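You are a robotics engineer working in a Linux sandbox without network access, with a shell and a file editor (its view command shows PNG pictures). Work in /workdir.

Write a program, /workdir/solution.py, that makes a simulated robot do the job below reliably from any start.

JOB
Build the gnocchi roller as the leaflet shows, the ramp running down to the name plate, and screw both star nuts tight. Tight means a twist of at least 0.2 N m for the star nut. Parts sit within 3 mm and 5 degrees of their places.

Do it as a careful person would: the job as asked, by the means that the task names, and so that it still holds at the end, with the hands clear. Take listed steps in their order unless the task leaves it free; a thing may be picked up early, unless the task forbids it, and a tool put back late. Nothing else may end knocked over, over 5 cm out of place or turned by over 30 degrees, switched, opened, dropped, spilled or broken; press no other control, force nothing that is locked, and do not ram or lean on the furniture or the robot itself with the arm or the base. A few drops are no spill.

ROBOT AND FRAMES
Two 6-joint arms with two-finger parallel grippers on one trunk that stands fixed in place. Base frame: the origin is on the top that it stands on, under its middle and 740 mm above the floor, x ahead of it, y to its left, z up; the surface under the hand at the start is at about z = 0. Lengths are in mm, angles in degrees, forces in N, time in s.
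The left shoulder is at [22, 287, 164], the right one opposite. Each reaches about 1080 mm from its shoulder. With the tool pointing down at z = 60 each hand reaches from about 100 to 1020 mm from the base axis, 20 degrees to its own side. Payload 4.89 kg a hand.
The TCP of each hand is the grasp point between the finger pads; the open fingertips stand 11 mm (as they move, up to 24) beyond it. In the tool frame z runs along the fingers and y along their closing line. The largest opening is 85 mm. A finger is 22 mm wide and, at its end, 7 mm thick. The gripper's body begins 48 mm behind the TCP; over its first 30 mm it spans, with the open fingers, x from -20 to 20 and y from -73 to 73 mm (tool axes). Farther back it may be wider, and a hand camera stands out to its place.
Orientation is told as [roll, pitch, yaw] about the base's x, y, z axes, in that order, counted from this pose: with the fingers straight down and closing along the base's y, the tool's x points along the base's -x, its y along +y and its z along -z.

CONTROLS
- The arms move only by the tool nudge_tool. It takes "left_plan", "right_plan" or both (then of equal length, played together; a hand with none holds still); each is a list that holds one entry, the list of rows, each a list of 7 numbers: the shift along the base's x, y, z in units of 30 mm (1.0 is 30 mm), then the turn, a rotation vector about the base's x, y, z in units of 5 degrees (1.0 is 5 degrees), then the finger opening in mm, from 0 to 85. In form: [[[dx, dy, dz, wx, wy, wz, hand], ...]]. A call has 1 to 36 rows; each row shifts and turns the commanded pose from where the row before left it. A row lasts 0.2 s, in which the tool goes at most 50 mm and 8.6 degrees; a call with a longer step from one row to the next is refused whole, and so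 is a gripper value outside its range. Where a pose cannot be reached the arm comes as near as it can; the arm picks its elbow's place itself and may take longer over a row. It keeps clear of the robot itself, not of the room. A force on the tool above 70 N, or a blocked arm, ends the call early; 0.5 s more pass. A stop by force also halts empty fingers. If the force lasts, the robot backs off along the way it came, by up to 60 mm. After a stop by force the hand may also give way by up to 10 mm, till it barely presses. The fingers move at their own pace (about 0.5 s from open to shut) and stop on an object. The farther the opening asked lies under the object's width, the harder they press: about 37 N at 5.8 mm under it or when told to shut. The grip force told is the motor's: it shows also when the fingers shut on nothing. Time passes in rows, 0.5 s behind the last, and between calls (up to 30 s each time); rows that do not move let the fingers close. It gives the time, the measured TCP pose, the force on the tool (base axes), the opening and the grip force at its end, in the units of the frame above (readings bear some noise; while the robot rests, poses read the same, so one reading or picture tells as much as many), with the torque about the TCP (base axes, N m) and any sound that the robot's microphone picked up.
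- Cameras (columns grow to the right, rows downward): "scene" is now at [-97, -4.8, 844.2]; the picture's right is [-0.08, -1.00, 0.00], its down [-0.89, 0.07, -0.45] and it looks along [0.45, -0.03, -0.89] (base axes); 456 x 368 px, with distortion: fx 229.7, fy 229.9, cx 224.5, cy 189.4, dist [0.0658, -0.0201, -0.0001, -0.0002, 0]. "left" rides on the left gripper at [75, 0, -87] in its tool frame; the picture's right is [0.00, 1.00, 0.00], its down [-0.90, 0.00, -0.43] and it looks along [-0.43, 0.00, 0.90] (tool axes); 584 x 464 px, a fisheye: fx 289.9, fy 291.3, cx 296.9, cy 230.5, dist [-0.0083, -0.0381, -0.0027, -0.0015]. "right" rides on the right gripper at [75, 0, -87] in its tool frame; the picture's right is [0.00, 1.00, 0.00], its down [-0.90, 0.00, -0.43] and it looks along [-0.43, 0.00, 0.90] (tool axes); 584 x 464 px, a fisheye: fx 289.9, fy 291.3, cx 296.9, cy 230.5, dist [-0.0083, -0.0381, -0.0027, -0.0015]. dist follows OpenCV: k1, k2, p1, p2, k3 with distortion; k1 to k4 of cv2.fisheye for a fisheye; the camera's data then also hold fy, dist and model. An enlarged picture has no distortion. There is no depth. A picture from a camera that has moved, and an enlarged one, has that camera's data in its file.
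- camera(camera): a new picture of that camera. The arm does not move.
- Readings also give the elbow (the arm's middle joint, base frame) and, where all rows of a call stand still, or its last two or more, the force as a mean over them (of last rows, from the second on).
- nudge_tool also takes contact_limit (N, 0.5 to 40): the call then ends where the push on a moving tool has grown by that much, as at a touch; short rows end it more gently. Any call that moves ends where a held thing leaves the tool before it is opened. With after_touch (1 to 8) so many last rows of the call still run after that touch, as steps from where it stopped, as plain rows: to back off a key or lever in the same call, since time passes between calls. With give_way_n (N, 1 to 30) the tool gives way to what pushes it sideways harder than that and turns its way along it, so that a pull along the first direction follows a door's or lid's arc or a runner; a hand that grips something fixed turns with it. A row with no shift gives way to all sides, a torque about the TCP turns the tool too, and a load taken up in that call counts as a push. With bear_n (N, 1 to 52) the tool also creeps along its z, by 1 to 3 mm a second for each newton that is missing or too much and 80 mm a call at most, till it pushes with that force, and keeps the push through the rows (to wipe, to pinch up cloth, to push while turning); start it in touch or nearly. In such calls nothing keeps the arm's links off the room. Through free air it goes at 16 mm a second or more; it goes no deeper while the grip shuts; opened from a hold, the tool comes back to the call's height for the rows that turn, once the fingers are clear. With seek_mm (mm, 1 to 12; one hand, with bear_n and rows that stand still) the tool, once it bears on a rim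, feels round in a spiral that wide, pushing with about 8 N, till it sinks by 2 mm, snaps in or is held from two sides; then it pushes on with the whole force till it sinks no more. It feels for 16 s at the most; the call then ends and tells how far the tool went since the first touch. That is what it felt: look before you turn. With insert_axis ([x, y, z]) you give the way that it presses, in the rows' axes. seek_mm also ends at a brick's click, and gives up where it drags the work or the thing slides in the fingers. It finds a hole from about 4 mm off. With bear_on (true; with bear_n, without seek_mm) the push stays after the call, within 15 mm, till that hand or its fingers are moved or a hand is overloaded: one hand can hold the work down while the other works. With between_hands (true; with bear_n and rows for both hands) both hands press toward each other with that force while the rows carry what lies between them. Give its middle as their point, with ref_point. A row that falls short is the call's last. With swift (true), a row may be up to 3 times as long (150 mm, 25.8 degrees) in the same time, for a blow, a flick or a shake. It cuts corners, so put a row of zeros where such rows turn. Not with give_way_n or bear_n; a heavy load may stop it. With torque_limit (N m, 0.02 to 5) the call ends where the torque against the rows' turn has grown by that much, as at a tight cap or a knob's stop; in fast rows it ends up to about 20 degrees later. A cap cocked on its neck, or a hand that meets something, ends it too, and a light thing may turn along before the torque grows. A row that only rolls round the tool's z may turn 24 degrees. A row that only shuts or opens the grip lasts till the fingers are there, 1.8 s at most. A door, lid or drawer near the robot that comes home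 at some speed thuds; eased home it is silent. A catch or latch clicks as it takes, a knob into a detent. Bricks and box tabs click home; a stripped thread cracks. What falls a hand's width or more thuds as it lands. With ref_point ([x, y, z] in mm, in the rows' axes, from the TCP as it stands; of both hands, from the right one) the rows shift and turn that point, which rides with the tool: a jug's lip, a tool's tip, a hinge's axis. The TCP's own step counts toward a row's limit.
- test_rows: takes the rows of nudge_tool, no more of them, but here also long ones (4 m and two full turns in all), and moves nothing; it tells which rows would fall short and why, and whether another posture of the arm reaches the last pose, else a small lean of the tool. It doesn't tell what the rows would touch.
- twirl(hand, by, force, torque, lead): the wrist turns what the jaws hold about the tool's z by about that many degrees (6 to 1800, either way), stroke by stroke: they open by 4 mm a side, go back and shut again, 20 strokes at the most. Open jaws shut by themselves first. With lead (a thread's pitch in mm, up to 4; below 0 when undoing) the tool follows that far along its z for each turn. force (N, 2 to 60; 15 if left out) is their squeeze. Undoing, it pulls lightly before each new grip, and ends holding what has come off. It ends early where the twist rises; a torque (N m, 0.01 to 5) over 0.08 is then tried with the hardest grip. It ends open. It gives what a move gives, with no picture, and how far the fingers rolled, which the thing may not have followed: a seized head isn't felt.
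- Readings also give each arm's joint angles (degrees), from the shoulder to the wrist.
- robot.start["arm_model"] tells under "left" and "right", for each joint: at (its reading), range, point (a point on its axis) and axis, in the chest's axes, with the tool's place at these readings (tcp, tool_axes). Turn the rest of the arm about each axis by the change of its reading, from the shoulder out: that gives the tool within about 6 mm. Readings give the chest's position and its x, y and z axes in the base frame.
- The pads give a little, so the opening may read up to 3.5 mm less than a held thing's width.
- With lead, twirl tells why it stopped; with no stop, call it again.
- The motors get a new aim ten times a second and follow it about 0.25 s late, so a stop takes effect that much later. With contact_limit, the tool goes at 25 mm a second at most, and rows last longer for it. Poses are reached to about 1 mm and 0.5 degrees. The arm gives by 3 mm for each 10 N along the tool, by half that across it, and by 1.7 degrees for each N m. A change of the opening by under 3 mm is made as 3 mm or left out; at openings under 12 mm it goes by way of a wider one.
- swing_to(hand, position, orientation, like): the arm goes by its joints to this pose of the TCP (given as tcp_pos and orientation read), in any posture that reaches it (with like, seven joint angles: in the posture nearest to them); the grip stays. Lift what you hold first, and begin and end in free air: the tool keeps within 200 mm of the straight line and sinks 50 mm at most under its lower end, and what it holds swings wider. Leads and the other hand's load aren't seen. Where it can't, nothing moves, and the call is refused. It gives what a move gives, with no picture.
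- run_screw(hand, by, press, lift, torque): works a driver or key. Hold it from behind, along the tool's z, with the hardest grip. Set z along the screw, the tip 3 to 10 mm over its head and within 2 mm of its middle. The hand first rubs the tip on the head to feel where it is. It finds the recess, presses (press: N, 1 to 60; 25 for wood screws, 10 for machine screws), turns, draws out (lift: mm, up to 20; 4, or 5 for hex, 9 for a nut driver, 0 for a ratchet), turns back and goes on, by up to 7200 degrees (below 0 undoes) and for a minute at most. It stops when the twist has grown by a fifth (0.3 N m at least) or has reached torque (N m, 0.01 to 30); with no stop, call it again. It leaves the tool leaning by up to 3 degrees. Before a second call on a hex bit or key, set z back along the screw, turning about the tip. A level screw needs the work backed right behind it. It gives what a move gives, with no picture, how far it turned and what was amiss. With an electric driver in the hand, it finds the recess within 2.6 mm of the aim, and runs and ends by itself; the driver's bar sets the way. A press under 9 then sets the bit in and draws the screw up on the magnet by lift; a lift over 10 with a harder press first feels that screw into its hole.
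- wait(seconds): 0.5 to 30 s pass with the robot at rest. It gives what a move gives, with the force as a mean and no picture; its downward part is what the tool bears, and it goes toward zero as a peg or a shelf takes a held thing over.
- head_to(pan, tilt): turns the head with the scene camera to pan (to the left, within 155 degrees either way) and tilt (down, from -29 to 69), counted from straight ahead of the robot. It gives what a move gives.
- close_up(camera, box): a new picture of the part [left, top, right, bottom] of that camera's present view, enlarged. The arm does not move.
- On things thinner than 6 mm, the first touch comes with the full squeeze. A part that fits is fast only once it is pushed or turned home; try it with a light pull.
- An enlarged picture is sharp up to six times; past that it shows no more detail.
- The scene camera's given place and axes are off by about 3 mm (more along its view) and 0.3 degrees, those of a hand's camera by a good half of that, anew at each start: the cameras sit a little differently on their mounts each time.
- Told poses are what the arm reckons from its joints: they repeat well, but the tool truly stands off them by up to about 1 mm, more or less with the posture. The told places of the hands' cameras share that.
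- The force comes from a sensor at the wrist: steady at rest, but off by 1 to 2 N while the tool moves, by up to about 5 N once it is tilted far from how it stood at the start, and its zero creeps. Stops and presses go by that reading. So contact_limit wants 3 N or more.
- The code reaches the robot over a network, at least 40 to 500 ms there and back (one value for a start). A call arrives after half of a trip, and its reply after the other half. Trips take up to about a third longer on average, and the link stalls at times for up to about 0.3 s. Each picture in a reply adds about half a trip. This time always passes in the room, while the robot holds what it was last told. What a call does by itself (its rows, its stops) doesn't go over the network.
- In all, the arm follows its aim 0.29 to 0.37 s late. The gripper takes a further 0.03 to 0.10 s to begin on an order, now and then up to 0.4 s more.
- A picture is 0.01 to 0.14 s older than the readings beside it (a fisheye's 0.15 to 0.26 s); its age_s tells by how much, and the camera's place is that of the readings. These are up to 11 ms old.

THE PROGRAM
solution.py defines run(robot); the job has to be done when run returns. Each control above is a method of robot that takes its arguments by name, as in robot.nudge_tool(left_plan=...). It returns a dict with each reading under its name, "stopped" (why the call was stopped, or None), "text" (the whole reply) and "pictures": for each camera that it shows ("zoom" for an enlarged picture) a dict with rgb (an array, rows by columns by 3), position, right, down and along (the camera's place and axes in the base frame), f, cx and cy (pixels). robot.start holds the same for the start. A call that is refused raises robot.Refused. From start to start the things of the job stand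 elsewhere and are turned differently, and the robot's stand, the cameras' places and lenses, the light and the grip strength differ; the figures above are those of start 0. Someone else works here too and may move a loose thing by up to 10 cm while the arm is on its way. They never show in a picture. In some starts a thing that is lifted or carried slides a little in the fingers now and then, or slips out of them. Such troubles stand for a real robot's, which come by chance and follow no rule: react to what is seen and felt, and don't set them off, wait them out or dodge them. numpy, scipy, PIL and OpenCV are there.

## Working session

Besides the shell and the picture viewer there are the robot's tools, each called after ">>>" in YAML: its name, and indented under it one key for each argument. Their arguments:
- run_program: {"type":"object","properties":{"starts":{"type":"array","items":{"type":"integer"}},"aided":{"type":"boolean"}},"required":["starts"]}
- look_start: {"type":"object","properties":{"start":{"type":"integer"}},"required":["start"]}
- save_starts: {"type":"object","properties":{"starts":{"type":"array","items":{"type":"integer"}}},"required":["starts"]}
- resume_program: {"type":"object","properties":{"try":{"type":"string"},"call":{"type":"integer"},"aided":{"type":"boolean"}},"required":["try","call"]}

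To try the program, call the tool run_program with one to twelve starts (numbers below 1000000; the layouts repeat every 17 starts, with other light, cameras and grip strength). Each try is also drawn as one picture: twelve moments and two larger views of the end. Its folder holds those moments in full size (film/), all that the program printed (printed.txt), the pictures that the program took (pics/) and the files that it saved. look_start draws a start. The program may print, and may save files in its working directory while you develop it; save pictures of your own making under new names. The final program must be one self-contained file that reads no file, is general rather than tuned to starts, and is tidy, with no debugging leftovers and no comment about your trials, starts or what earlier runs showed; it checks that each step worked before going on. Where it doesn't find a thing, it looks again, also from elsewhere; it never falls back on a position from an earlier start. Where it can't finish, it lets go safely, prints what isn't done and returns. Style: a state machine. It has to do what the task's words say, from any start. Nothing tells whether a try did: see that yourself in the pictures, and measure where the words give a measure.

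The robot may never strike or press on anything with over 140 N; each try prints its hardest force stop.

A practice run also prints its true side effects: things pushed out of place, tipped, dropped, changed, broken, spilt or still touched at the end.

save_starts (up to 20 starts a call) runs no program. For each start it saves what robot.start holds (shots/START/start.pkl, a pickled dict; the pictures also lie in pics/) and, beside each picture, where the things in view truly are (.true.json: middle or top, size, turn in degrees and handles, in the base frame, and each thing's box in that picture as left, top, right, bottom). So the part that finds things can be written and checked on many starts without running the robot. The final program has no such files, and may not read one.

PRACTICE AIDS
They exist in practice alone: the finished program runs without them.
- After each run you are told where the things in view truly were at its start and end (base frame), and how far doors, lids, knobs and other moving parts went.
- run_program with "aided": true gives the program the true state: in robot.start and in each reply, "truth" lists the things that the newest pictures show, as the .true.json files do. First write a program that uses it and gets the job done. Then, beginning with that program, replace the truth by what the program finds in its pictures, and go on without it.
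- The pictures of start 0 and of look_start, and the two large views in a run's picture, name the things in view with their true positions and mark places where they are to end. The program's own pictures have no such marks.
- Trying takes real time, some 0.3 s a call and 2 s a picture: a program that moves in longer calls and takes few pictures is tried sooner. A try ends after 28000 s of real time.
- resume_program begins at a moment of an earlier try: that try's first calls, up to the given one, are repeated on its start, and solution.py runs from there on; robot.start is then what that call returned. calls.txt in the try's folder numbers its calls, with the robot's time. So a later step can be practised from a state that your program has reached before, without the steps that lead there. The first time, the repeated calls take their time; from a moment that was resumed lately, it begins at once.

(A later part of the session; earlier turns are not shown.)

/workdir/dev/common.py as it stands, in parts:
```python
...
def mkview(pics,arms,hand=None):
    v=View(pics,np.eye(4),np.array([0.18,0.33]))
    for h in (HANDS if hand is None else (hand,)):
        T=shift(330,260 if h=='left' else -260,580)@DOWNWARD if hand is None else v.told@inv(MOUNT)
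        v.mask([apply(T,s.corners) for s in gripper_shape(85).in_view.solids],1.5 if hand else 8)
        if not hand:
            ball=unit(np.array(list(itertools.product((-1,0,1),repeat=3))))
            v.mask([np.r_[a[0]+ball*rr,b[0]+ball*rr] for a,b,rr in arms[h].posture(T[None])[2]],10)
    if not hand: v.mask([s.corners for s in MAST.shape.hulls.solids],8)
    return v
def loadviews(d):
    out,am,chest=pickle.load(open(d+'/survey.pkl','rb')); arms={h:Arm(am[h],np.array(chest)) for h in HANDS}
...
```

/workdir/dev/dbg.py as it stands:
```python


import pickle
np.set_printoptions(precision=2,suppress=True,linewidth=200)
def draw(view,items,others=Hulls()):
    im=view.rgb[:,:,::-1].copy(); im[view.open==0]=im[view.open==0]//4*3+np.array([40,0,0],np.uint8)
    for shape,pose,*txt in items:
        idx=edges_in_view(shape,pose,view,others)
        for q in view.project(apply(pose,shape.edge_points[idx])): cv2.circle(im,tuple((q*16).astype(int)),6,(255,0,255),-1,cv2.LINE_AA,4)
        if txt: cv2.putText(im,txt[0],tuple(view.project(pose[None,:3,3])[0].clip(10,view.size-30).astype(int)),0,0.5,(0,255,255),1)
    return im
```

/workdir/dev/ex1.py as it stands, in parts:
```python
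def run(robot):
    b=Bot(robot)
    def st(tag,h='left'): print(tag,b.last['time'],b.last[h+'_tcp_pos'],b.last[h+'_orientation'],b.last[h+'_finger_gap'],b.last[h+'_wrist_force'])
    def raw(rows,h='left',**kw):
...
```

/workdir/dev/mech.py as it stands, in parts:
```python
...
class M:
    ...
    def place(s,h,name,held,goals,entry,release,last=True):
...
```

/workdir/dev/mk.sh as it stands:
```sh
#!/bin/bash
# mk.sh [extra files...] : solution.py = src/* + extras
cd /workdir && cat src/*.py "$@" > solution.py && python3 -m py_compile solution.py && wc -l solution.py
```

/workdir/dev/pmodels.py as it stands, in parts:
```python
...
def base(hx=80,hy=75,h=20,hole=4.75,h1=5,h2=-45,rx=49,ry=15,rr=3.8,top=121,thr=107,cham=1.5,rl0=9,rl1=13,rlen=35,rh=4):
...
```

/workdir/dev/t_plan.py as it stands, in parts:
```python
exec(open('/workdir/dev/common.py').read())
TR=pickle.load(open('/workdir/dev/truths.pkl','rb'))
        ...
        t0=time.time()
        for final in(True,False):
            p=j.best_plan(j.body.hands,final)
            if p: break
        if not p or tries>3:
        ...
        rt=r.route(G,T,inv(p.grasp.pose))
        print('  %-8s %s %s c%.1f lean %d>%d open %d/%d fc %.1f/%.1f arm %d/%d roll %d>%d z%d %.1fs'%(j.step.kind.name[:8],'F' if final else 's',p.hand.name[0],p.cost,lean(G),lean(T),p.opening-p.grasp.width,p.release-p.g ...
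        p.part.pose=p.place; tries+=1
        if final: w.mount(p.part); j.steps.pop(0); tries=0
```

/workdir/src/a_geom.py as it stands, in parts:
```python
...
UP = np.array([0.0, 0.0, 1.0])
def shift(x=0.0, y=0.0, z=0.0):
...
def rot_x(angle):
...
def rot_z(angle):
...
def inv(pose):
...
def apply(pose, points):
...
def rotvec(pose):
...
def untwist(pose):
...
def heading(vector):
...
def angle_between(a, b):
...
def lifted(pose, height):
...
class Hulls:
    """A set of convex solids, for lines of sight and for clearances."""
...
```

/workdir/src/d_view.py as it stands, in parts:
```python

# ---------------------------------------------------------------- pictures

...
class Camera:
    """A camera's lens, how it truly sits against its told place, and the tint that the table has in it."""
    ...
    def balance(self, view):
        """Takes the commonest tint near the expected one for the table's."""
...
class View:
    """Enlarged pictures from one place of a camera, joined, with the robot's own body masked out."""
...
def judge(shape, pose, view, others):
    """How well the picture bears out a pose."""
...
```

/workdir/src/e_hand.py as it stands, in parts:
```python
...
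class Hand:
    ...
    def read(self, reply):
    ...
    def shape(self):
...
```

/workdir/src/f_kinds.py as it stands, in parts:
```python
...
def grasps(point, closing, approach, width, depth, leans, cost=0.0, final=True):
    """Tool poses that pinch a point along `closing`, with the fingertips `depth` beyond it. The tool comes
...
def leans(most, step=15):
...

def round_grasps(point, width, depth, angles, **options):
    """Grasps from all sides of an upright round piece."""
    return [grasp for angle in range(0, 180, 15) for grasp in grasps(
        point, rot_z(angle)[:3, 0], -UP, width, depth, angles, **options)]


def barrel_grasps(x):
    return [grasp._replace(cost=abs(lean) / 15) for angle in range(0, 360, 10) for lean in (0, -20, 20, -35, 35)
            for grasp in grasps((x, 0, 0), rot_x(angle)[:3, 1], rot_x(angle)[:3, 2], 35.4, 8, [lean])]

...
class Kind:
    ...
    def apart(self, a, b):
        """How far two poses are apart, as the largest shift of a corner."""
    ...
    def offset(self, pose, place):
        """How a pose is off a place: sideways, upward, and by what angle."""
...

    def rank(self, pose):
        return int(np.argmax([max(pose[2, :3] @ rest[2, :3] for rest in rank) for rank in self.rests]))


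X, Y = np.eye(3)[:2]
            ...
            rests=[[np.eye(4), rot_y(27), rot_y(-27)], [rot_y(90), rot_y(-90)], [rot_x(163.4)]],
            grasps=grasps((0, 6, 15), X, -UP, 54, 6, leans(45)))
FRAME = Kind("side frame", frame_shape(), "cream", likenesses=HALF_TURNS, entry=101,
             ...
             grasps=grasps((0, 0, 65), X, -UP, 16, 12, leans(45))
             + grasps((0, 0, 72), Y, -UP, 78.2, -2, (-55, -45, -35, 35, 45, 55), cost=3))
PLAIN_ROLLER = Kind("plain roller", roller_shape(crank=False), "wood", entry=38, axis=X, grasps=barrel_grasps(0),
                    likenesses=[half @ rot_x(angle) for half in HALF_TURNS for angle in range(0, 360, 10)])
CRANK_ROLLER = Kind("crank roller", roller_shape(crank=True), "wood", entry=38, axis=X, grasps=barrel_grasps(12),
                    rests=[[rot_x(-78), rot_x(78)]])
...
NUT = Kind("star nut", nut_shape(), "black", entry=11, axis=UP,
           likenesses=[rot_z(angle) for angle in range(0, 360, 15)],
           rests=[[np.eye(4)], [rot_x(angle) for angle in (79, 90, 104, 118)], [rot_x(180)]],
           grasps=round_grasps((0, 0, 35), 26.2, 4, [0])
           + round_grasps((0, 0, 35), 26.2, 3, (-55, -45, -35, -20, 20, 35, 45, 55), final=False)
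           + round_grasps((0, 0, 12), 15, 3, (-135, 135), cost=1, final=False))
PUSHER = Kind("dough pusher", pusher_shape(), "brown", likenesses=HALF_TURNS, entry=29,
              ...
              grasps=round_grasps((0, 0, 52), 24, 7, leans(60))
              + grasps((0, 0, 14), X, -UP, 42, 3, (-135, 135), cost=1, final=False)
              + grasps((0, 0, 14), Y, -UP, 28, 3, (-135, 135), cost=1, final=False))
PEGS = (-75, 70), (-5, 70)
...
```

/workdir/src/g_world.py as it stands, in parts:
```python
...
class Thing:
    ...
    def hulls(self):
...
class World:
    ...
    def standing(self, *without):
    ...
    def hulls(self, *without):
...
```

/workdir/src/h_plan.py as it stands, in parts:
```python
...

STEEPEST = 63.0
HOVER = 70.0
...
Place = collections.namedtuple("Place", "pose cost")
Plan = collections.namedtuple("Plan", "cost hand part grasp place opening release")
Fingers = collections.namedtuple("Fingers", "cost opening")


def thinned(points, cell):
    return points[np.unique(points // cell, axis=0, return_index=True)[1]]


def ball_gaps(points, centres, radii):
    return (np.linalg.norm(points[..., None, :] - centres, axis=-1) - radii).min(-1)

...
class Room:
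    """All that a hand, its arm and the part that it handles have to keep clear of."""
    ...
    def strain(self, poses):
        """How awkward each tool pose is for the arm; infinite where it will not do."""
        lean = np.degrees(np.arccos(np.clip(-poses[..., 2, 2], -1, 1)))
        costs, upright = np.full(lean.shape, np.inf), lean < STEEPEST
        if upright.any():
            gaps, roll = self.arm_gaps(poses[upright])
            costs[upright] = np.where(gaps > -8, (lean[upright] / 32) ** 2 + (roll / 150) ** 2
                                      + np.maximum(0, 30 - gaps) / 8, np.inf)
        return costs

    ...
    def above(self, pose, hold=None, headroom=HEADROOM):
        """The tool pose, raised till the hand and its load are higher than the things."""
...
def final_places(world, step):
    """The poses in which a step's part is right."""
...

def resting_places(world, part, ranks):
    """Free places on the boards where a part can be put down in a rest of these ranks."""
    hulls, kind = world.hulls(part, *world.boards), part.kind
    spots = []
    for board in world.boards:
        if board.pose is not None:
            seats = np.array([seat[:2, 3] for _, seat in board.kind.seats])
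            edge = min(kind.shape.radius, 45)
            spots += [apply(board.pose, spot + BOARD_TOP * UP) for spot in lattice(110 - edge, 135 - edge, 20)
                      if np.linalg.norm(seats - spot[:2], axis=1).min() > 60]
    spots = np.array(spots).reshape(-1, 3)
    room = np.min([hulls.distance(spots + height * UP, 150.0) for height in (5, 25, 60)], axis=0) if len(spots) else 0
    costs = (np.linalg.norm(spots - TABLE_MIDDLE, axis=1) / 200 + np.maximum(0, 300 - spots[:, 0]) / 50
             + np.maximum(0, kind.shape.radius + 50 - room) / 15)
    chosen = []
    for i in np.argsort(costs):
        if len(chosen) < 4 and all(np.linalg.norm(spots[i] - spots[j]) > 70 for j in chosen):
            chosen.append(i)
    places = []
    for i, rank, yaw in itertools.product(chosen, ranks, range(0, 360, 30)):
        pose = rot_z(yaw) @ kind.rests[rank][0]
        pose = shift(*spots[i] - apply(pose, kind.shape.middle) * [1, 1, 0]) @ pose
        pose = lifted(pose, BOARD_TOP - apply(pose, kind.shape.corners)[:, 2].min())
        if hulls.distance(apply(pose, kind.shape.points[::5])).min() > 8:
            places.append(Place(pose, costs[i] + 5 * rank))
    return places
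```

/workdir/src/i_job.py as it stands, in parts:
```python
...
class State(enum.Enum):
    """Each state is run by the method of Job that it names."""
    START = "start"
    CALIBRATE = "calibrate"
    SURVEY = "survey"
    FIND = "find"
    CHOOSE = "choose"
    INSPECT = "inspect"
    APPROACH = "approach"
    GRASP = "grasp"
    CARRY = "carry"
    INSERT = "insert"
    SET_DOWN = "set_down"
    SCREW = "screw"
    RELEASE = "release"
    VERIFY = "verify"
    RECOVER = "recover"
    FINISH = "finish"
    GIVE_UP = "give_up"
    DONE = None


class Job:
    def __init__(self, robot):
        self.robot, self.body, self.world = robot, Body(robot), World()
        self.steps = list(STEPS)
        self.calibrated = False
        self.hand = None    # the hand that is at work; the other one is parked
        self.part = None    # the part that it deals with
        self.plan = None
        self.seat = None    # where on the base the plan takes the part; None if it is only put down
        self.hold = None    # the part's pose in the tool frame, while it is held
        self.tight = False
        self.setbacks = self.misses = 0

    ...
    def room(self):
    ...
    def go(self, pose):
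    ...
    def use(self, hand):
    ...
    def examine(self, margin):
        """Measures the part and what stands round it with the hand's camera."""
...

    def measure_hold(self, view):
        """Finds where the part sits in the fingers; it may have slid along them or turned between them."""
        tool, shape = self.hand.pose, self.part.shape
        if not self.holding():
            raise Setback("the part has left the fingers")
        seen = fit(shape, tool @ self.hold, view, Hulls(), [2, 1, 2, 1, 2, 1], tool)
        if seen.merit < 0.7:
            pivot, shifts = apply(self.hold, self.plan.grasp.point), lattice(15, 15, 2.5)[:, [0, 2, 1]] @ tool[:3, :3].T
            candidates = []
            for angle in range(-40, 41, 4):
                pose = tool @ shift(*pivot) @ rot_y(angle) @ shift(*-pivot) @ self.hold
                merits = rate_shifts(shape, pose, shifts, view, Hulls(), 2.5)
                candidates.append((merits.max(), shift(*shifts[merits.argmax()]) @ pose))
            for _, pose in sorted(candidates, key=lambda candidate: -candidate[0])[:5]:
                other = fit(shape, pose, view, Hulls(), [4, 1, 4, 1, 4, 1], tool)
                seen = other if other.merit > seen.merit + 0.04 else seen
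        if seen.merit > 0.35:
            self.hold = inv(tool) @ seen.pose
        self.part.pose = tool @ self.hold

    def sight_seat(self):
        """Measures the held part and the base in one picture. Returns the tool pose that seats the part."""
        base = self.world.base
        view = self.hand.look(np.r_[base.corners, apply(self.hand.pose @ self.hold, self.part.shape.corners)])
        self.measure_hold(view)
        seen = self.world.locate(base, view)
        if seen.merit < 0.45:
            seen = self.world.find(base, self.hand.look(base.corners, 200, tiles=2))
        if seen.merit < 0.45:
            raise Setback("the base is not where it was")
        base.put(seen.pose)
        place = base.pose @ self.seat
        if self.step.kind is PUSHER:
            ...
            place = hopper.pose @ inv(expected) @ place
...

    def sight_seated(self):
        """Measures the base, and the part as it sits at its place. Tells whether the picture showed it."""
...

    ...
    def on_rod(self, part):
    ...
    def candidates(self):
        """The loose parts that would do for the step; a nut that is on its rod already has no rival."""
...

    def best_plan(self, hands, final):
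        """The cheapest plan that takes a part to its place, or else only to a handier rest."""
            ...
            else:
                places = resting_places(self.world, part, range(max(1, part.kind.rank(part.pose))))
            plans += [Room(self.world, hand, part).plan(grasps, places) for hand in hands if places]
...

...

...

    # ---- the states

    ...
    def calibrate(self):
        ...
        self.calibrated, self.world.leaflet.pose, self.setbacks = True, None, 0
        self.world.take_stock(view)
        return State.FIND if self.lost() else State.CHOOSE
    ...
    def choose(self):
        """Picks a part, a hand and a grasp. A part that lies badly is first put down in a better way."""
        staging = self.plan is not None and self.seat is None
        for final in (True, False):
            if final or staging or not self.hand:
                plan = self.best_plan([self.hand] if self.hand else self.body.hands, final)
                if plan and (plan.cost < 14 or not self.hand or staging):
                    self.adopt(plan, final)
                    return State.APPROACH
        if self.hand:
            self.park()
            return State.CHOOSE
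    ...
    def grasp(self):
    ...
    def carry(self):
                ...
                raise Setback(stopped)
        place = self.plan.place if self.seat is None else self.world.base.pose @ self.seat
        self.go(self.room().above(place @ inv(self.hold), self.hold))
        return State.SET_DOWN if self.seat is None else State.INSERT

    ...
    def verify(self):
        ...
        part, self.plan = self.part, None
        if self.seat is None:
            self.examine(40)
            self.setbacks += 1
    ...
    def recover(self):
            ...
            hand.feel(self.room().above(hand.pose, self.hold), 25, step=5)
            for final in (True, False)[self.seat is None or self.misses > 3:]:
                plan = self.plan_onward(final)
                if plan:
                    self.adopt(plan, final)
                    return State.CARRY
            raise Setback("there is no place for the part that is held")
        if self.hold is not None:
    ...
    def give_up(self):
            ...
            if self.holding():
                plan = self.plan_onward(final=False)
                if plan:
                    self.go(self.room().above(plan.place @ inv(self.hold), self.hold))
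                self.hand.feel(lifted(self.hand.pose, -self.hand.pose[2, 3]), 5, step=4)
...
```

```bash
cd /workdir; export OMP_NUM_THREADS=1 OPENBLAS_NUM_THREADS=1; python3 - <<'E'
s=open('/workdir/dev/common.py').read()
s=s.replace("    v=View(pics,np.eye(4),np.array([0.18,0.33]))\n","    cam=Camera.__new__(Camera); cam.correction=np.eye(4); cam.table_tint=np.array([0.18,0.33]); v=View(pics,cam)\n")
s=s.replace("    return v\ndef load","    cam.balance(v)\n    return v\ndef load")
open('/workdir/dev/common.py','w').write(s)
E
rm -f view/a.png; python3 /tmp/q.py
```

```text
start15 in board frame bottom [107. -88.  24.] top [ 67. -95.  33.] world axis [ 0.15 -0.97  0.2 ]
   [(np.float64(7.0), np.float64(6.3), 26.2, 24, 55), (np.float64(5.0), np.float64(5.4), 26.2, 34, 45), (np.float64(4.3), np.float64(4.7), 26.2, 44, 35), (np.float64(4.2), np.float64(4.2), 26.2, 27, 55), (np.float64(3.9), np.float64(4.1), 26.2, 59, 20), (np.float64(3.9), np.float64(3.5), 26.2, 28, 55), (np.float64(3.0), np.float64(2.7), 26.2, 36, 45)]
start15 in board frame bottom [-146. -171.    6.] top [-134. -132.   14.] world axis [-0.93  0.32  0.2 ]
   [(np.float64(1.9), np.float64(1.3), 26.2, 27, 55), (np.float64(0.5), np.float64(0.2), 26.2, 36, 45), (np.float64(-0.0), np.float64(-0.1), 26.2, 24, 55), (np.float64(-0.7), np.float64(-1.0), 26.2, 45, 35), (np.float64(-0.9), np.float64(-1.0), 26.2, 34, 45), (np.float64(-1.1), np.float64(-0.3), 26.2, 34, 45), (np.float64(-1.4), np.float64(-1.3), 26.2, 44, 35)]
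_start3 in board frame bottom [153. -88.   7.] top [ 119. -110.   15.] world axis [ 0.53 -0.82  0.19]
   [(np.float64(-1.4), np.float64(-2.5), 26.2, 36, 55), (np.float64(-1.8), np.float64(-1.7), 15, 56, 135), (np.float64(-2.3), np.float64(-3.4), 26.2, 42, 45), (np.float64(-2.5), np.float64(-3.5), 26.2, 27, 55), (np.float64(-2.6), np.float64(-4.3), 26.2, 46, 35), (np.float64(-2.9), np.float64(-3.5), 26.2, 27, 55), (np.float64(-3.1), np.float64(-4.3), 26.2, 50, 35)]
_start4 in board frame bottom [123. -98.  30.] top [ 108. -132.   11.] world axis [ 0.81 -0.35 -0.47]
   [(np.float64(6.6), np.float64(8.8), 15, 38, 135), (np.float64(6.5), np.float64(7.3), 15, 49, 135), (np.float64(5.9), np.float64(6.1), 15, 28, 135), (np.float64(4.3), np.float64(4.5), 15, 20, 135), (np.float64(2.0), np.float64(2.2), 15, 17, 135), (np.float64(0.5), np.float64(-0.6), 15, 22, 135), (np.float64(-0.2), np.float64(-1.4), 15, 30, 135)]
_start8 in board frame bottom [ 135. -144.    9.] top [ 140. -103.   16.] world axis [-0.98  0.11  0.16]
   [(np.float64(3.3), np.float64(0.8), 26.2, 46, 35), (np.float64(3.3), np.float64(0.8), 26.2, 36, 45), (np.float64(3.3), np.float64(0.5), 26.2, 61, 20), (np.float64(3.1), np.float64(2.7), 26.2, 29, 55), (np.float64(2.9), np.float64(0.8), 26.2, 26, 55), (np.float64(1.7), np.float64(1.3), 26.2, 38, 45), (np.float64(1.2), np.float64(-0.7), 26.2, 38, 45)]
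_start8 in board frame bottom [-98.  69.  30.] top [-135.   69.   12.] world axis [ 0.02 -0.9  -0.44]
   [(np.float64(2.3), np.float64(2.5), 15, 19, 135), (np.float64(0.2), np.float64(-0.3), 15, 22, 135), (np.float64(0.1), np.float64(-0.5), 15, 23, 135), (np.float64(-2.2), np.float64(-3.4), 15, 30, 135), (np.float64(-2.3), np.float64(-3.5), 15, 31, 135), (np.float64(-3.8), np.float64(-5.5), 15, 40, 135), (np.float64(-3.9), np.float64(-5.6), 15, 41, 135)]
```

View /workdir/view/a.png

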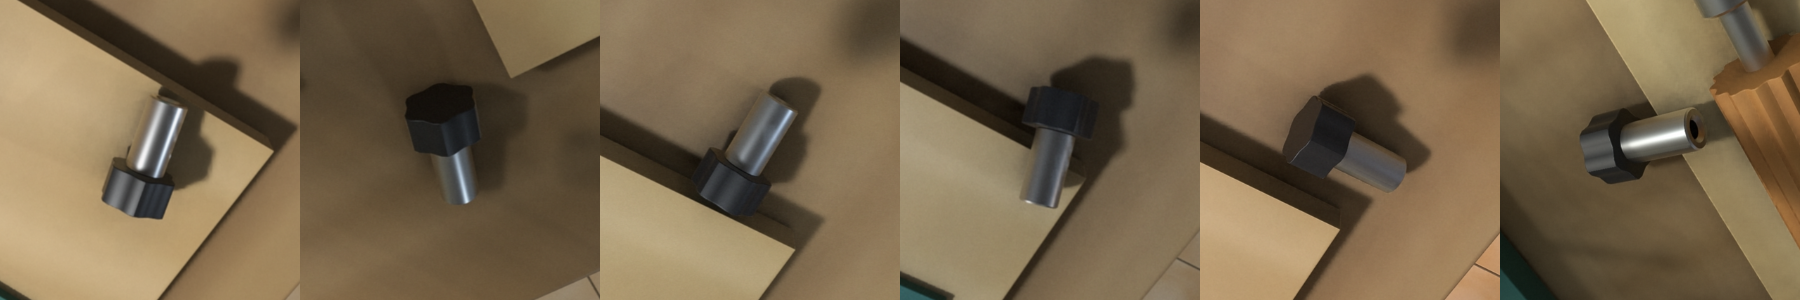

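```bash
cd /workdir; python3 - <<'E'
def sub(f,a,b):
    s=open(f).read(); assert s.count(a)==1,(f,a,s.count(a)); open(f,'w').write(s.replace(a,b))
F,H,J='src/f_kinds.py','src/h_plan.py','src/i_job.py'
sub(F,'''def round_grasps(point, width, depth, angles, **options):
    """Grasps from all sides of an upright round piece."""
    return [grasp for angle in range(0, 180, 15) for grasp in grasps(
        point, rot_z(angle)[:3, 0], -UP, width, depth, angles, **options)]


def barrel_grasps(x):
    return [grasp._replace(cost=abs(lean) / 15) for angle in range(0, 360, 10) for lean in (0, -20, 20, -35, 35)
''','''def both_ways(*angles):
    return [sign * angle for angle in angles for sign in (1, -1)]


def round_grasps(point, width, depth, angles, step=6, **options):
    """Grasps from all sides of an upright round piece."""
    return [grasp for angle in range(0, 180, step) for grasp in grasps(
        point, rot_z(angle)[:3, 0], -UP, width, depth, angles, **options)]


def barrel_grasps(x, most):
    return [grasp._replace(cost=abs(lean) / 15) for angle in range(0, 360, 10) for lean in leans(most, 18)
''')
sub(F,'barrel_grasps(0)','barrel_grasps(0, 36)')
sub(F,'barrel_grasps(12)','barrel_grasps(12, 18)')
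sub(F,'grasps=grasps((0, 6, 15), X, -UP, 54, 6, leans(45)))','grasps=grasps((0, 6, 15), X, -UP, 54, 6, leans(30)))')
sub(F,'(-55, -45, -35, 35, 45, 55), cost=3','both_ways(35, 45, 55), cost=3')
sub(F,'''round_grasps((0, 0, 35), 26.2, 4, [0])
           + round_grasps((0, 0, 35), 26.2, 3, (-55, -45, -35, -20, 20, 35, 45, 55), final=False)
           + round_grasps((0, 0, 12), 15, 3, (-135, 135), cost=1, final=False))''','''round_grasps((0, 0, 35), 26.2, 3.5, [0], step=15)
           + round_grasps((0, 0, 35), 26.2, 3, both_ways(20, 35, 45, 53, 60), final=False)
           + round_grasps((0, 0, 13), 15, 2.5, both_ways(90, 105, 120), final=False))''')
sub(F,'(0, 0, 14), X, -UP, 42, 3, (-135, 135)','(0, 0, 14), X, -UP, 42, 3, both_ways(105, 120, 135)')
sub(F,'(0, 0, 14), Y, -UP, 28, 3, (-135, 135)','(0, 0, 14), Y, -UP, 28, 3, both_ways(105, 120, 135)')
sub(H,'STEEPEST = 63.0','STEEPEST = 64.0')
sub(H,'''def resting_places(world, part, ranks):
    """Free places on the boards where a part can be put down in a rest of these ranks."""''','''def resting_places(world, part):
    """Free places on the boards where a part can be put down; the handier it lies, the cheaper."""''')
sub(H,'''    for i, rank, yaw in itertools.product(chosen, ranks, range(0, 360, 30)):
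        pose = rot_z(yaw) @ kind.rests[rank][0]
''','''    rests = [(rank, rest) for rank, rests in enumerate(kind.rests[:2]) for rest in rests[:rank + 1]]
    for i, (rank, rest), yaw in itertools.product(chosen, rests, range(0, 360, 30)):
        pose = rot_z(yaw) @ rest
''')
sub(H,'costs[i] + 5 * rank','costs[i] + 10 * rank')
sub(J,"resting_places(self.world, part, range(max(1, part.kind.rank(part.pose))))","resting_places(self.world, part)")
sub(J,'''resting_places(
            self.world, self.part, range(len(self.part.kind.rests)))''','resting_places(self.world, self.part)')
sub(F,'''
    def rank(self, pose):
        return int(np.argmax([max(pose[2, :3] @ rest[2, :3] for rest in rank) for rank in self.rests]))
''','')
E
export OMP_NUM_THREADS=1 OPENBLAS_NUM_THREADS=1; (timeout 550 python3 dev/t_plan.py 2 3 4 8 > /tmp/p1.txt 2>&1 &  timeout 550 python3 dev/t_plan.py 9 15 16 7 0 > /tmp/p2.txt 2>&1; wait); cat /tmp/p1.txt /tmp/p2.txt | awk '/==|!!|Error|line/ {print; next} {for(i=1;i<=NF;i++) if($i ~ /^c[0-9]/ && substr($i,2)+0>6) print}'
```

```text
== _start2
== _start3
  crank ro F l c6.3 lean 7>50 open 17/17 fc 0.0/1.5 arm 43/20 roll -2>-76 z181 0.6s
  star nut s l c11.5 lean 11>0 open 18/18 fc 0.2/0.0 arm 32/99 roll -21>-14 z210 4.0s
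  star nut s r c9.2 lean 45>45 open 17/17 fc 2.2/0.0 arm 20/42 roll -43>-52 z206 3.3s
== _start4
  star nut s l c12.9 lean 14>16 open 18/18 fc 1.0/0.2 arm 32/99 roll 12>17 z224 1.9s
  star nut s l c11.1 lean 0>0 open 18/18 fc 0.0/0.0 arm 99/99 roll 16>16 z213 2.0s
  star nut s l c11.1 lean 0>0 open 18/18 fc 0.0/0.0 arm 99/99 roll 16>16 z213 1.9s
  star nut s l c11.1 lean 0>0 open 18/18 fc 0.0/0.0 arm 99/99 roll 16>16 z213 2.0s
  !! no plan second star nut [(array([ 431.81, -179.5 ,   27.3 ]), 89.99999999999999)]
== _start8
  star nut s l c7.3 lean 23>60 open 7/17 fc 1.4/0.0 arm 36/48 roll 33>-58 z199 3.9s
  star nut s l c12.1 lean 11>15 open 18/18 fc 0.0/0.0 arm 99/99 roll -67>-13 z224 2.0s
  star nut s l c11.3 lean 0>0 open 18/18 fc 0.0/0.0 arm 99/99 roll -12>-12 z213 1.8s
  star nut s l c11.3 lean 0>0 open 18/18 fc 0.0/0.0 arm 99/99 roll -12>-12 z213 1.8s
  star nut s l c11.3 lean 0>0 open 18/18 fc 0.0/0.0 arm 99/99 roll -12>-12 z213 1.8s
  !! no plan second star nut [(array([ 439.5 , -191.81,   27.3 ]), 89.99999999999999)]
== _start0
  star nut s l c6.7 lean 37>53 open 11/17 fc 1.1/0.0 arm 99/51 roll 25>-22 z208 0.9s
== start15
  star nut s l c7.5 lean 35>45 open 4/17 fc 2.6/0.0 arm 99/44 roll -8>-64 z197 2.0s
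  star nut s l c9.3 lean 22>60 open 17/17 fc 0.6/0.0 arm 8/38 roll -26>-79 z213 0.6s
== start16
  star nut s r c7.5 lean 37>53 open 17/17 fc 1.3/0.0 arm 99/83 roll -62>17 z208 1.0s
== _start7
  star nut s r c10.7 lean 29>60 open 17/17 fc 0.8/0.1 arm 7/29 roll -23>-138 z210 1.4s
== _start9
  crank ro F l c6.8 lean 18>60 open 4/17 fc 2.1/0.0 arm 99/99 roll 75>-48 z181 0.6s
```

```bash
cd /workdir; python3 - <<'E'
def sub(f,a,b):
    s=open(f).read(); assert s.count(a)==1,(f,a,s.count(a)); open(f,'w').write(s.replace(a,b))
F,H,J='src/f_kinds.py','src/h_plan.py','src/i_job.py'
sub(H,'''def resting_places(world, part):
    """Free places on the boards where a part can be put down; the handier it lies, the cheaper."""''','''def resting_places(world, part, rests):
    """Free places on the boards where a part can be put down in one of these rests."""''')
sub(H,'''    rests = [(rank, rest) for rank, rests in enumerate(kind.rests[:2]) for rest in rests[:rank + 1]]
    for i, (rank, rest), yaw in itertools.product(chosen, rests, range(0, 360, 30)):
''','''    for i, rest, yaw in itertools.product(chosen, rests, range(0, 360, 30)):
''')
sub(H,'costs[i] + 10 * rank','costs[i]')
sub(H,'BOARD_TOP - apply(pose, kind.shape.corners)','BOARD_TOP - apply(pose, kind.shape.points)')
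sub(H,'np.maximum(0, 30 - gaps) / 8','np.maximum(0, 30 - gaps) / 6')
sub(H,'''Fingers = collections.namedtuple("Fingers", "cost opening")
''','''Fingers = collections.namedtuple("Fingers", "cost opening")


class Purpose(enum.Enum):
    """What a part is picked up for, the most wanted first."""
    MOUNT = "to set it in its place"
    STAND = "to stand it upright on a board"
    SHIFT = "to lay it where there is more room"
''')
s=open(J).read(); a=s.index('    def best_plan('); b=s.index('    # ---- the states')
s=s[:a]+'''    def places(self, part, purpose):
        if purpose is Purpose.MOUNT:
            return [Place(part.pose, 0.0)] if self.on_rod(part) else final_places(self.world, self.step)
        rests = part.kind.rests[0][:1] if purpose is Purpose.STAND else part.kind.rests[:2][-1][:2]
        return resting_places(self.world, part, rests)

    def best_plan(self, hands, purpose):
        plans = []
        for part in self.candidates():
            grasps = [grasp for grasp in part.kind.grasps if grasp.final or purpose is not Purpose.MOUNT]
            places = self.places(part, purpose)
            plans += [Room(self.world, hand, part).plan(grasps, places) for hand in hands if places]
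        return min(filter(None, plans), key=lambda plan: plan.cost, default=None)

    def plan_onward(self, purposes):
        """Plans anew for the part as it is held now. Tells whether there is a plan."""
        self.part.pose = self.hand.pose @ self.hold
        grasp = self.plan.grasp._replace(pose=inv(self.hold))
        for purpose in purposes:
            places = self.places(self.part, purpose)
            plan = places and self.room().plan([grasp], places, holding=True)
            if plan:
                self.adopt(plan, purpose)
                return True
        return False

    def adopt(self, plan, purpose):
        self.use(plan.hand)
        self.plan, self.part, self.purpose = plan, plan.part, purpose
        self.seat = inv(self.world.base.pose) @ plan.place

'''+s[b:]
open(J,'w').write(s)
sub(J,'''        self.plan = None
        self.seat = None    # where on the base the plan takes the part; None if it is only put down
''','''        self.plan, self.purpose = None, Purpose.MOUNT
        self.seat = None    # the plan's place, as seen from the base
''')
sub(J,'''        staging = self.plan is not None and self.seat is None
        for final in (True, False):
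            if final or staging or not self.hand:
                plan = self.best_plan([self.hand] if self.hand else self.body.hands, final)
                if plan and (plan.cost < 14 or not self.hand or staging):
                    self.adopt(plan, final)
                    return State.APPROACH
        if self.hand:
''','''        for purpose in Purpose:
            plan = self.best_plan([self.hand] if self.hand else self.body.hands, purpose)
            if plan and (not self.hand or plan.cost < (self.plan.cost + 3 if self.plan else 5)):
                self.adopt(plan, purpose)
                return State.APPROACH
            if self.hand and (plan or not self.plan or purpose is self.purpose):
                break
        if self.hand:
''')
sub(J,'''        place = self.plan.place if self.seat is None else self.world.base.pose @ self.seat
        self.go(self.room().above(place @ inv(self.hold), self.hold))
        return State.SET_DOWN if self.seat is None else State.INSERT''','''        self.go(self.room().above(self.plan.place @ inv(self.hold), self.hold))
        return State.INSERT if self.purpose is Purpose.MOUNT else State.SET_DOWN''')
sub(J,'''        if self.seat is None:
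            self.examine(40)''','''        if self.purpose is not Purpose.MOUNT:
            self.examine(40)''')
sub(J,'''            for final in (True, False)[self.seat is None or self.misses > 3:]:
                plan = self.plan_onward(final)
                if plan:
                    self.adopt(plan, final)
                    return State.CARRY
''','''            if self.plan_onward(list(Purpose)[self.purpose is not Purpose.MOUNT or self.misses > 3:]):
                return State.CARRY
''')
sub(J,'''                plan = self.plan_onward(final=False)
                if plan:
                    self.go(self.room().above(plan.place @ inv(self.hold), self.hold))''','''                if self.plan_onward([Purpose.STAND, Purpose.SHIFT]):
                    self.go(self.room().above(self.plan.place @ inv(self.hold), self.hold))''')
s=open('dev/t_plan.py').read()
s=s.replace('''        for final in(True,False):
            p=j.best_plan(j.body.hands,final)
''','''        for pu in Purpose:
            p=j.best_plan(j.body.hands,pu); final=pu is Purpose.MOUNT
''').replace("'F' if final else 's'","pu.name[:2]").replace("p.part.pose=p.place; tries+=1","p.part.pose=p.place; tries+=1\n        if pu is Purpose.SHIFT and p.part.kind is NUT and abs(p.place[2,2])<0.01: p.part.pose=lifted(p.place@shift(z=28)@rot_x(-11)@shift(z=-28),0)")
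open('dev/t_plan.py','w').write(s)
E
cat > dev/log.py <<'E'


import traceback, time as _time, os
_L=open('log.txt','w',buffering=1); _J=[None]; _T=[0.0]; _N=[0]; _TRUTH={}
def log(*a): print(*a,file=_L)
def f1(v): return '['+' '.join('%.1f'%x for x in np.ravel(v))+']'
def ps(p): return 'None' if p is None else '%s tilt%.0f yaw%.0f'%(f1(p[:3,3]),angle_between(p[:3,2],UP),heading(p[:2,0]))
def shot(tag,view,items,others=Hulls()):
    _N[0]+=1; cv2.imwrite('d%03d_%s.jpg'%(_N[0],tag.replace(' ','')),draw(view,items,others),[1,88]); return 'd%03d'%_N[0]
def wrapm(cls,name):
    def deco(f):
        old=getattr(cls,name); setattr(cls,name,lambda self,*a,**k: f(old,self,*a,**k))
    return deco
@wrapm(Body,'call')
def _(old,s,control,**k):
    r=old(s,control,**k); _T[0]=r['time']; _N.append(1)
    extra={a:b for a,b in r.items() if not a.startswith(('left_','right_','chest','head')) and a not in('text','truth','pictures','time','stopped') and 'joints allow' not in a}
    if r['stopped'] or extra:
        h=_J[0].hand
        log('    !',control,(r['stopped'] or '')[:110],extra or '',*((f1(h.pose[:3,3]),'F',f1(r[h.name+'_wrist_force']),'T',r[h.name+'_torque'],'gap',h.gap) if h else ()))
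    return r
for _s in State:
    if _s.value:
        def _mk(s):
            @wrapm(Job,s.value)
            def _(old,j):
                _J[0]=j; log('%s t=%.0f cpu=%.0f call~%d %s'%(s.name,_T[0],_time.process_time(),len(_N)-1,j.steps[0].name if j.steps else ''))
                try: return old(j)
                except Setback as e: log('  SETBACK',e); raise
                except Exception: log(traceback.format_exc()); raise
                finally:
                    if s.name=='CALIBRATE': log('  corr',*[f1(untwist(c.correction)*[1,1,1,10,10,10]) for c in(j.body.camera,*[h.camera for h in j.body.hands])],'base',ps(j.world.base.pose))
                    if s.name=='GRASP': log('  gap',j.hand.gap)
                    pickle.dump(snapshot(j),open('snap%04d.pkl'%(len(_N)-1),'wb'))
        _mk(_s)
def snapshot(j):
    w=j.world
    return dict(things=[(t.kind.name,t.pose,t.clarity) for t in(w.base,w.leaflet,*w.boards,*w.parts)],steps=len(j.steps),cams=[(c.correction,c.table_tint) for c in(j.body.camera,*[h.camera for h in j.body.hands])],hands=[h.pose for h in j.body.hands],hold=j.hold)
@wrapm(Job,'adopt')
def _(old,j,p,pu):
    old(j,p,pu); G=p.part.pose@p.grasp.pose; T=p.place@p.grasp.pose
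    log('  plan',pu.name,p.hand.name,'c%.1f'%p.cost,'w',p.grasp.width,'open',p.opening,p.release,'lean %.0f>%.0f'%(angle_between(G[:3,2],-UP),angle_between(T[:3,2],-UP)),'from',ps(p.part.pose),'to',ps(p.place))
_V=[None]
@wrapm(Camera,'zoom')
def _(old,c,boxes):
    _V[0]=old(c,boxes); return _V[0]
def scene_shot(w,v,tag):
    n=shot(tag,v,[(t.shape,t.pose,'%s %.2f'%(t.kind.name,t.clarity)) for t in w.standing(w.mast)])
    log('  ',n,'missing',[t.kind.name for t in(w.base,w.leaflet,*w.boards,*w.parts) if t.pose is None])
@wrapm(World,'take_stock')
def _(old,w,v,**k):
    old(w,v,**k); scene_shot(w,v,'stock')
@wrapm(World,'note')
def _(old,w,t,s):
    if s.pose is not None and(t.pose is None or t.kind.apart(t.pose,s.pose)>6): log('   note',t.kind.name,ps(s.pose),'m%.2f'%s.merit,'' if t.pose is None else 'moved %.0f'%t.kind.apart(t.pose,s.pose))
    old(w,t,s)
@wrapm(Job,'expect')
def _(old,j,t,v):
    p=t.pose
    try: old(j,t,v)
    finally:
        o=j.world.hulls(t); s=judge(t.shape,t.pose,v,o)
        log('   see',shot('see'+t.kind.name[:5],v,[(t.shape,t.pose)],o),t.kind.name,'d',f1(np.r_[(t.pose-p)[:3,3],rotvec(t.pose@inv(p))]),'m%.2f e%.2f c%.2f s%.2f'%(s.merit,s.edges,s.colour,s.seen))
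@wrapm(Job,'measure_hold')
def _(old,j,v):
    h=j.hold; old(j,v); s=judge(j.part.shape,j.part.pose,v,Hulls()); m=j.part.shape.middle
    log('   hold',shot('hold',v,[(j.part.shape,j.part.pose)]),f1(np.r_[apply(j.hold,m)-apply(h,m),rotvec(j.hold@inv(h))]),'m%.2f e%.2f c%.2f s%.2f'%(s.merit,s.edges,s.colour,s.seen),'gap',j.hand.gap)
@wrapm(Job,'sight_seat')
def _(old,j):
    b=j.world.base; p=b.pose; g=old(j); o=j.world.hulls(b); s=judge(b.shape,b.pose,_V[0],o)
    log('   base',shot('base',_V[0],[(b.shape,b.pose)],o),f1(untwist(inv(p)@b.pose)),'m%.2f s%.2f'%(s.merit,s.seen),'to go',f1(np.r_[(g-j.hand.pose)[:3,3],rotvec(g@inv(j.hand.pose))])); j._goal=g
    return g
@wrapm(Job,'sight_seated')
def _(old,j):
    b=j.world.base; p=b.pose; r=old(j); o=j.world.hulls(j.part); s=judge(j.part.shape,j.part.pose,_V[0],o)
    log('   seated',shot('seated',_V[0],[(j.part.shape,j.part.pose)],o),r,'off',f1(j.offset(j.part)),'m%.2f s%.2f'%(s.merit,s.seen),'base',f1(untwist(inv(p)@b.pose)))
    return r
@wrapm(Hand,'feel')
def _(old,h,target,force,**k):
    r=old(h,target,force,**k)
    if r: log('    feel short by',f1((h.pose-target)[:3,3]))
    return r
@wrapm(Hand,'reaches')
def _(old,h,stops):
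    r=old(h,stops)
    if not r: log('    unreachable',h.name,ps(stops[-1]))
    return r
E
dev/mk.sh dev/dbg.py dev/log.py; export OMP_NUM_THREADS=1 OPENBLAS_NUM_THREADS=1; (timeout 550 python3 dev/t_plan.py 4 > /tmp/p1.txt 2>&1 &  timeout 550 python3 dev/t_plan.py 8 > /tmp/p2.txt 2>&1; wait); cat /tmp/p1.txt /tmp/p2.txt | grep -v "side\|roll.* F\|ramp\|hopper" | grep "star\|Err\|line"
```

```text
2161 solution.py
== _start4
  star nut MO l c0.4 lean 0>0 open 17/17 fc 0.0/0.0 arm 99/99 roll -12>-46 z222 0.4s
  star nut SH l c2.7 lean 14>16 open 18/18 fc 1.0/0.0 arm 32/99 roll 12>17 z224 1.7s
  star nut ST l c7.5 lean 20>60 open 17/17 fc 0.6/0.0 arm 24/37 roll 9>-106 z213 0.7s
  star nut MO l c0.4 lean 0>0 open 17/17 fc 0.0/0.0 arm 99/99 roll 1>-54 z235 0.5s
== _start8
  star nut ST l c7.3 lean 23>60 open 7/17 fc 1.4/0.0 arm 36/48 roll 33>-58 z199 1.5s
  star nut MO l c0.4 lean 0>0 open 17/17 fc 0.0/0.0 arm 99/99 roll 2>-51 z222 0.5s
  star nut SH l c2.1 lean 11>15 open 18/18 fc 0.0/0.0 arm 99/99 roll -67>-13 z224 2.1s
  star nut ST r c11.7 lean 19>60 open 17/17 fc 0.0/0.0 arm 0/28 roll -57>-110 z246 1.1s
  star nut MO r c0.4 lean 0>0 open 17/17 fc 0.0/0.0 arm 99/99 roll 7>48 z235 0.5s
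```

>>> run_program:
  starts: [7,3,9]

```text
start 7: the program ran to its end; ended at 1493 s after 731 calls; force stops 0; side effects: none; picture: runs/012_start7/film.png
truly, at the start (base frame, mm): gnocchi roller base middle [432.0, 30.0, 61.0], turned 91.0 degrees; ridged ramp middle [390.0, -180.0, 28.0], turned -90.0 degrees; side frame middle [380.0, -325.0, 59.0], turned 90.0 degrees; side frame middle [380.0, -255.0, 59.0], turned 90.0 degrees; plain roller middle [427.0, 224.0, 34.0], turned -180.0 degrees; crank roller middle [461.0, 316.0, 30.0], turned -180.0 degrees; hopper middle [567.0, -315.0, 33.0], turned -177.0 degrees; dough pusher middle [530.0, 140.0, 20.0], turned -16.0 degrees; star nut middle [531.0, -145.0, 29.0], turned 158.0 degrees; star nut middle [551.0, 369.0, 37.0], turned 90.0 degrees; roller board middle [466.0, 294.0, 10.0], turned 90.0 degrees; side frame board middle [450.0, -250.0, 19.0], turned 90.0 degrees; gnocchi roller leaflet middle [182.0, -21.0, 133.0], turned 95.0 degrees
truly, at the end (base frame, mm): gnocchi roller base middle [432.0, 30.0, 61.0], turned 92.0 degrees; ridged ramp middle [453.0, 30.0, 32.0], turned 92.0 degrees; side frame middle [416.0, 79.0, 63.0], turned 92.0 degrees; side frame middle [418.0, -19.0, 63.0], turned 92.0 degrees; plain roller middle [399.0, 29.0, 85.0], turned 91.0 degrees; crank roller middle [438.0, 56.0, 68.0], turned 92.0 degrees; hopper middle [417.0, 30.0, 122.0], turned -88.0 degrees; dough pusher middle [418.0, 31.0, 141.0], turned -88.0 degrees; star nut middle [416.0, 78.0, 131.0], turned -139.0 degrees; star nut middle [418.0, -20.0, 131.0], turned -22.0 degrees
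The ramp is in place.
The first side frame is in place.
The second side frame is in place.
The plain roller is in place.
The crank roller is in place.
Setback in INSERT: the part stopped 16.2 mm above its place
The hopper is in place.
The first star nut does not sit right.
The first star nut does not sit right.
The first star nut does not sit right.
The first star nut does not sit right.
The first star nut does not sit right.
The first star nut does not sit right.
The first star nut does not sit right.
The first star nut does not sit right.
The first star nut does not sit right.
The first star nut does not sit right.
The first star nut does not sit right.
The first star nut does not sit right.
The first star nut does not sit right.
The first star nut does not sit right.
The first star nut does not sit right.
The first star nut does not sit right.
The first star nut does not sit right.
The first star nut does not sit right.
The first star nut does not sit right.
The first star nut does not sit right.
The first star nut is in place.
The second star nut is in place.
The dough pusher is in place.
The gnocchi roller is built.

start 3: the program ran to its end; ended at 435 s after 269 calls; force stops 0; side effects: none; picture: runs/012_start3/film.png
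truly, at the start (base frame, mm): gnocchi roller base middle [433.0, 53.0, 61.0], turned 91.0 degrees; ridged ramp middle [390.0, -180.0, 28.0], turned -90.0 degrees; side frame middle [380.0, -325.0, 59.0], turned 90.0 degrees; side frame middle [380.0, -255.0, 59.0], turned 90.0 degrees; plain roller middle [428.0, 223.0, 34.0], turned 174.0 degrees; crank roller middle [472.0, 311.0, 30.0], turned 174.0 degrees; hopper middle [522.0, -313.0, 33.0], turned 166.0 degrees; dough pusher middle [563.0, 211.0, 46.0], turned 84.0 degrees; star nut middle [549.0, -114.0, 11.0], turned 34.0 degrees; star nut middle [567.0, 354.0, 37.0], turned 84.0 degrees; side frame board middle [450.0, -250.0, 19.0], turned 90.0 degrees; roller board middle [475.0, 288.0, 10.0], turned 84.0 degrees
truly, at the end (base frame, mm): gnocchi roller base middle [433.0, 53.0, 61.0], turned 91.0 degrees; ridged ramp middle [453.0, 53.0, 32.0], turned 92.0 degrees; side frame middle [529.0, -251.0, 59.0], turned 90.0 degrees; side frame middle [470.0, -190.0, 59.0], turned 90.0 degrees; plain roller middle [428.0, 223.0, 34.0], turned 174.0 degrees; crank roller middle [472.0, 311.0, 30.0], turned 174.0 degrees; hopper middle [522.0, -313.0, 33.0], turned 166.0 degrees; dough pusher middle [563.0, 211.0, 46.0], turned 84.0 degrees; star nut middle [549.0, -114.0, 11.0], turned 34.0 degrees; star nut middle [567.0, 354.0, 37.0], turned 84.0 degrees
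The ramp is in place.
Setback in INSERT: the part stopped 102.1 mm above its place
Setback in INSERT: the part stopped 102.4 mm above its place
Setback in INSERT: the part stopped 102.1 mm above its place
Setback in INSERT: the part stopped 102.4 mm above its place
Setback in INSERT: the part stopped 102.0 mm above its place
Setback in INSERT: the part stopped 102.5 mm above its place
Setback in INSERT: the part stopped 102.2 mm above its place
Setback in INSERT: the part stopped 101.9 mm above its place
Setback in INSERT: the part stopped 102.6 mm above its place
Setback in INSERT: the part stopped 102.1 mm above its place
Not done: first side frame, second side frame, plain roller, crank roller, hopper, first star nut, second star nut, dough pusher

start 9: the program ran to its end; ended at 1349 s after 667 calls; force stops 0; side effects: none; picture: runs/012_start9/film.png
truly, at the start (base frame, mm): gnocchi roller base middle [325.0, 0.0, 61.0], turned 135.0 degrees; ridged ramp middle [438.0, -170.0, 28.0], turned -45.0 degrees; side frame middle [534.0, -279.0, 59.0], turned 135.0 degrees; side frame middle [484.0, -230.0, 59.0], turned 135.0 degrees; plain roller middle [130.0, 116.0, 34.0], turned -148.0 degrees; crank roller middle [110.0, 213.0, 30.0], turned -148.0 degrees; hopper middle [624.0, -107.0, 33.0], turned -154.0 degrees; dough pusher middle [184.0, 69.0, 30.0], turned 3.0 degrees; star nut middle [535.0, -61.0, 37.0], turned 135.0 degrees; star nut middle [158.0, 306.0, 37.0], turned 122.0 degrees; gnocchi roller leaflet middle [155.0, -237.0, 133.0], turned 130.0 degrees; side frame board middle [530.0, -177.0, 19.0], turned 135.0 degrees
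truly, at the end (base frame, mm): gnocchi roller base middle [325.0, 1.0, 61.0], turned 135.0 degrees; ridged ramp middle [339.0, 14.0, 32.0], turned 135.0 degrees; side frame middle [349.0, -45.0, 63.0], turned 135.0 degrees; side frame middle [280.0, 25.0, 63.0], turned 135.0 degrees; plain roller middle [302.0, -23.0, 85.0], turned 135.0 degrees; crank roller middle [310.0, 22.0, 67.0], turned 135.0 degrees; hopper middle [314.0, -10.0, 122.0], turned 135.0 degrees; dough pusher middle [506.0, -272.0, 39.0], turned -117.0 degrees; star nut middle [349.0, -45.0, 131.0], turned 97.0 degrees; star nut middle [280.0, 25.0, 131.0], turned 95.0 degrees
The ramp is in place.
The first side frame is in place.
The second side frame is in place.
The plain roller is in place.
The crank roller is in place.
The hopper is in place.
The first star nut is in place.
Setback in SET_DOWN: something is in the way under the part
Setback in SET_DOWN: stopped in row 18 (left hand): the held thing left the tool; the commanded pose is now the measured one
The second star nut does not sit right.
The second star nut is in place.
Setback in INSERT: the part stopped 21.3 mm above its place
Setback in INSERT: the part stopped 21.9 mm above its place
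Setback in INSERT: the part stopped 23.2 mm above its place
Setback in INSERT: the part stopped 23.4 mm above its place
Setback in SET_DOWN: something is in the way under the part
Setback in SET_DOWN: something is in the way under the part
Setback in SET_DOWN: something is in the way under the part
Setback in SET_DOWN: stopped in row 4 (left hand): the held thing left the tool; the commanded pose is now the measured one
Setback in INSPECT: there is no way to handle the dough pusher
Not done: dough pusher
```

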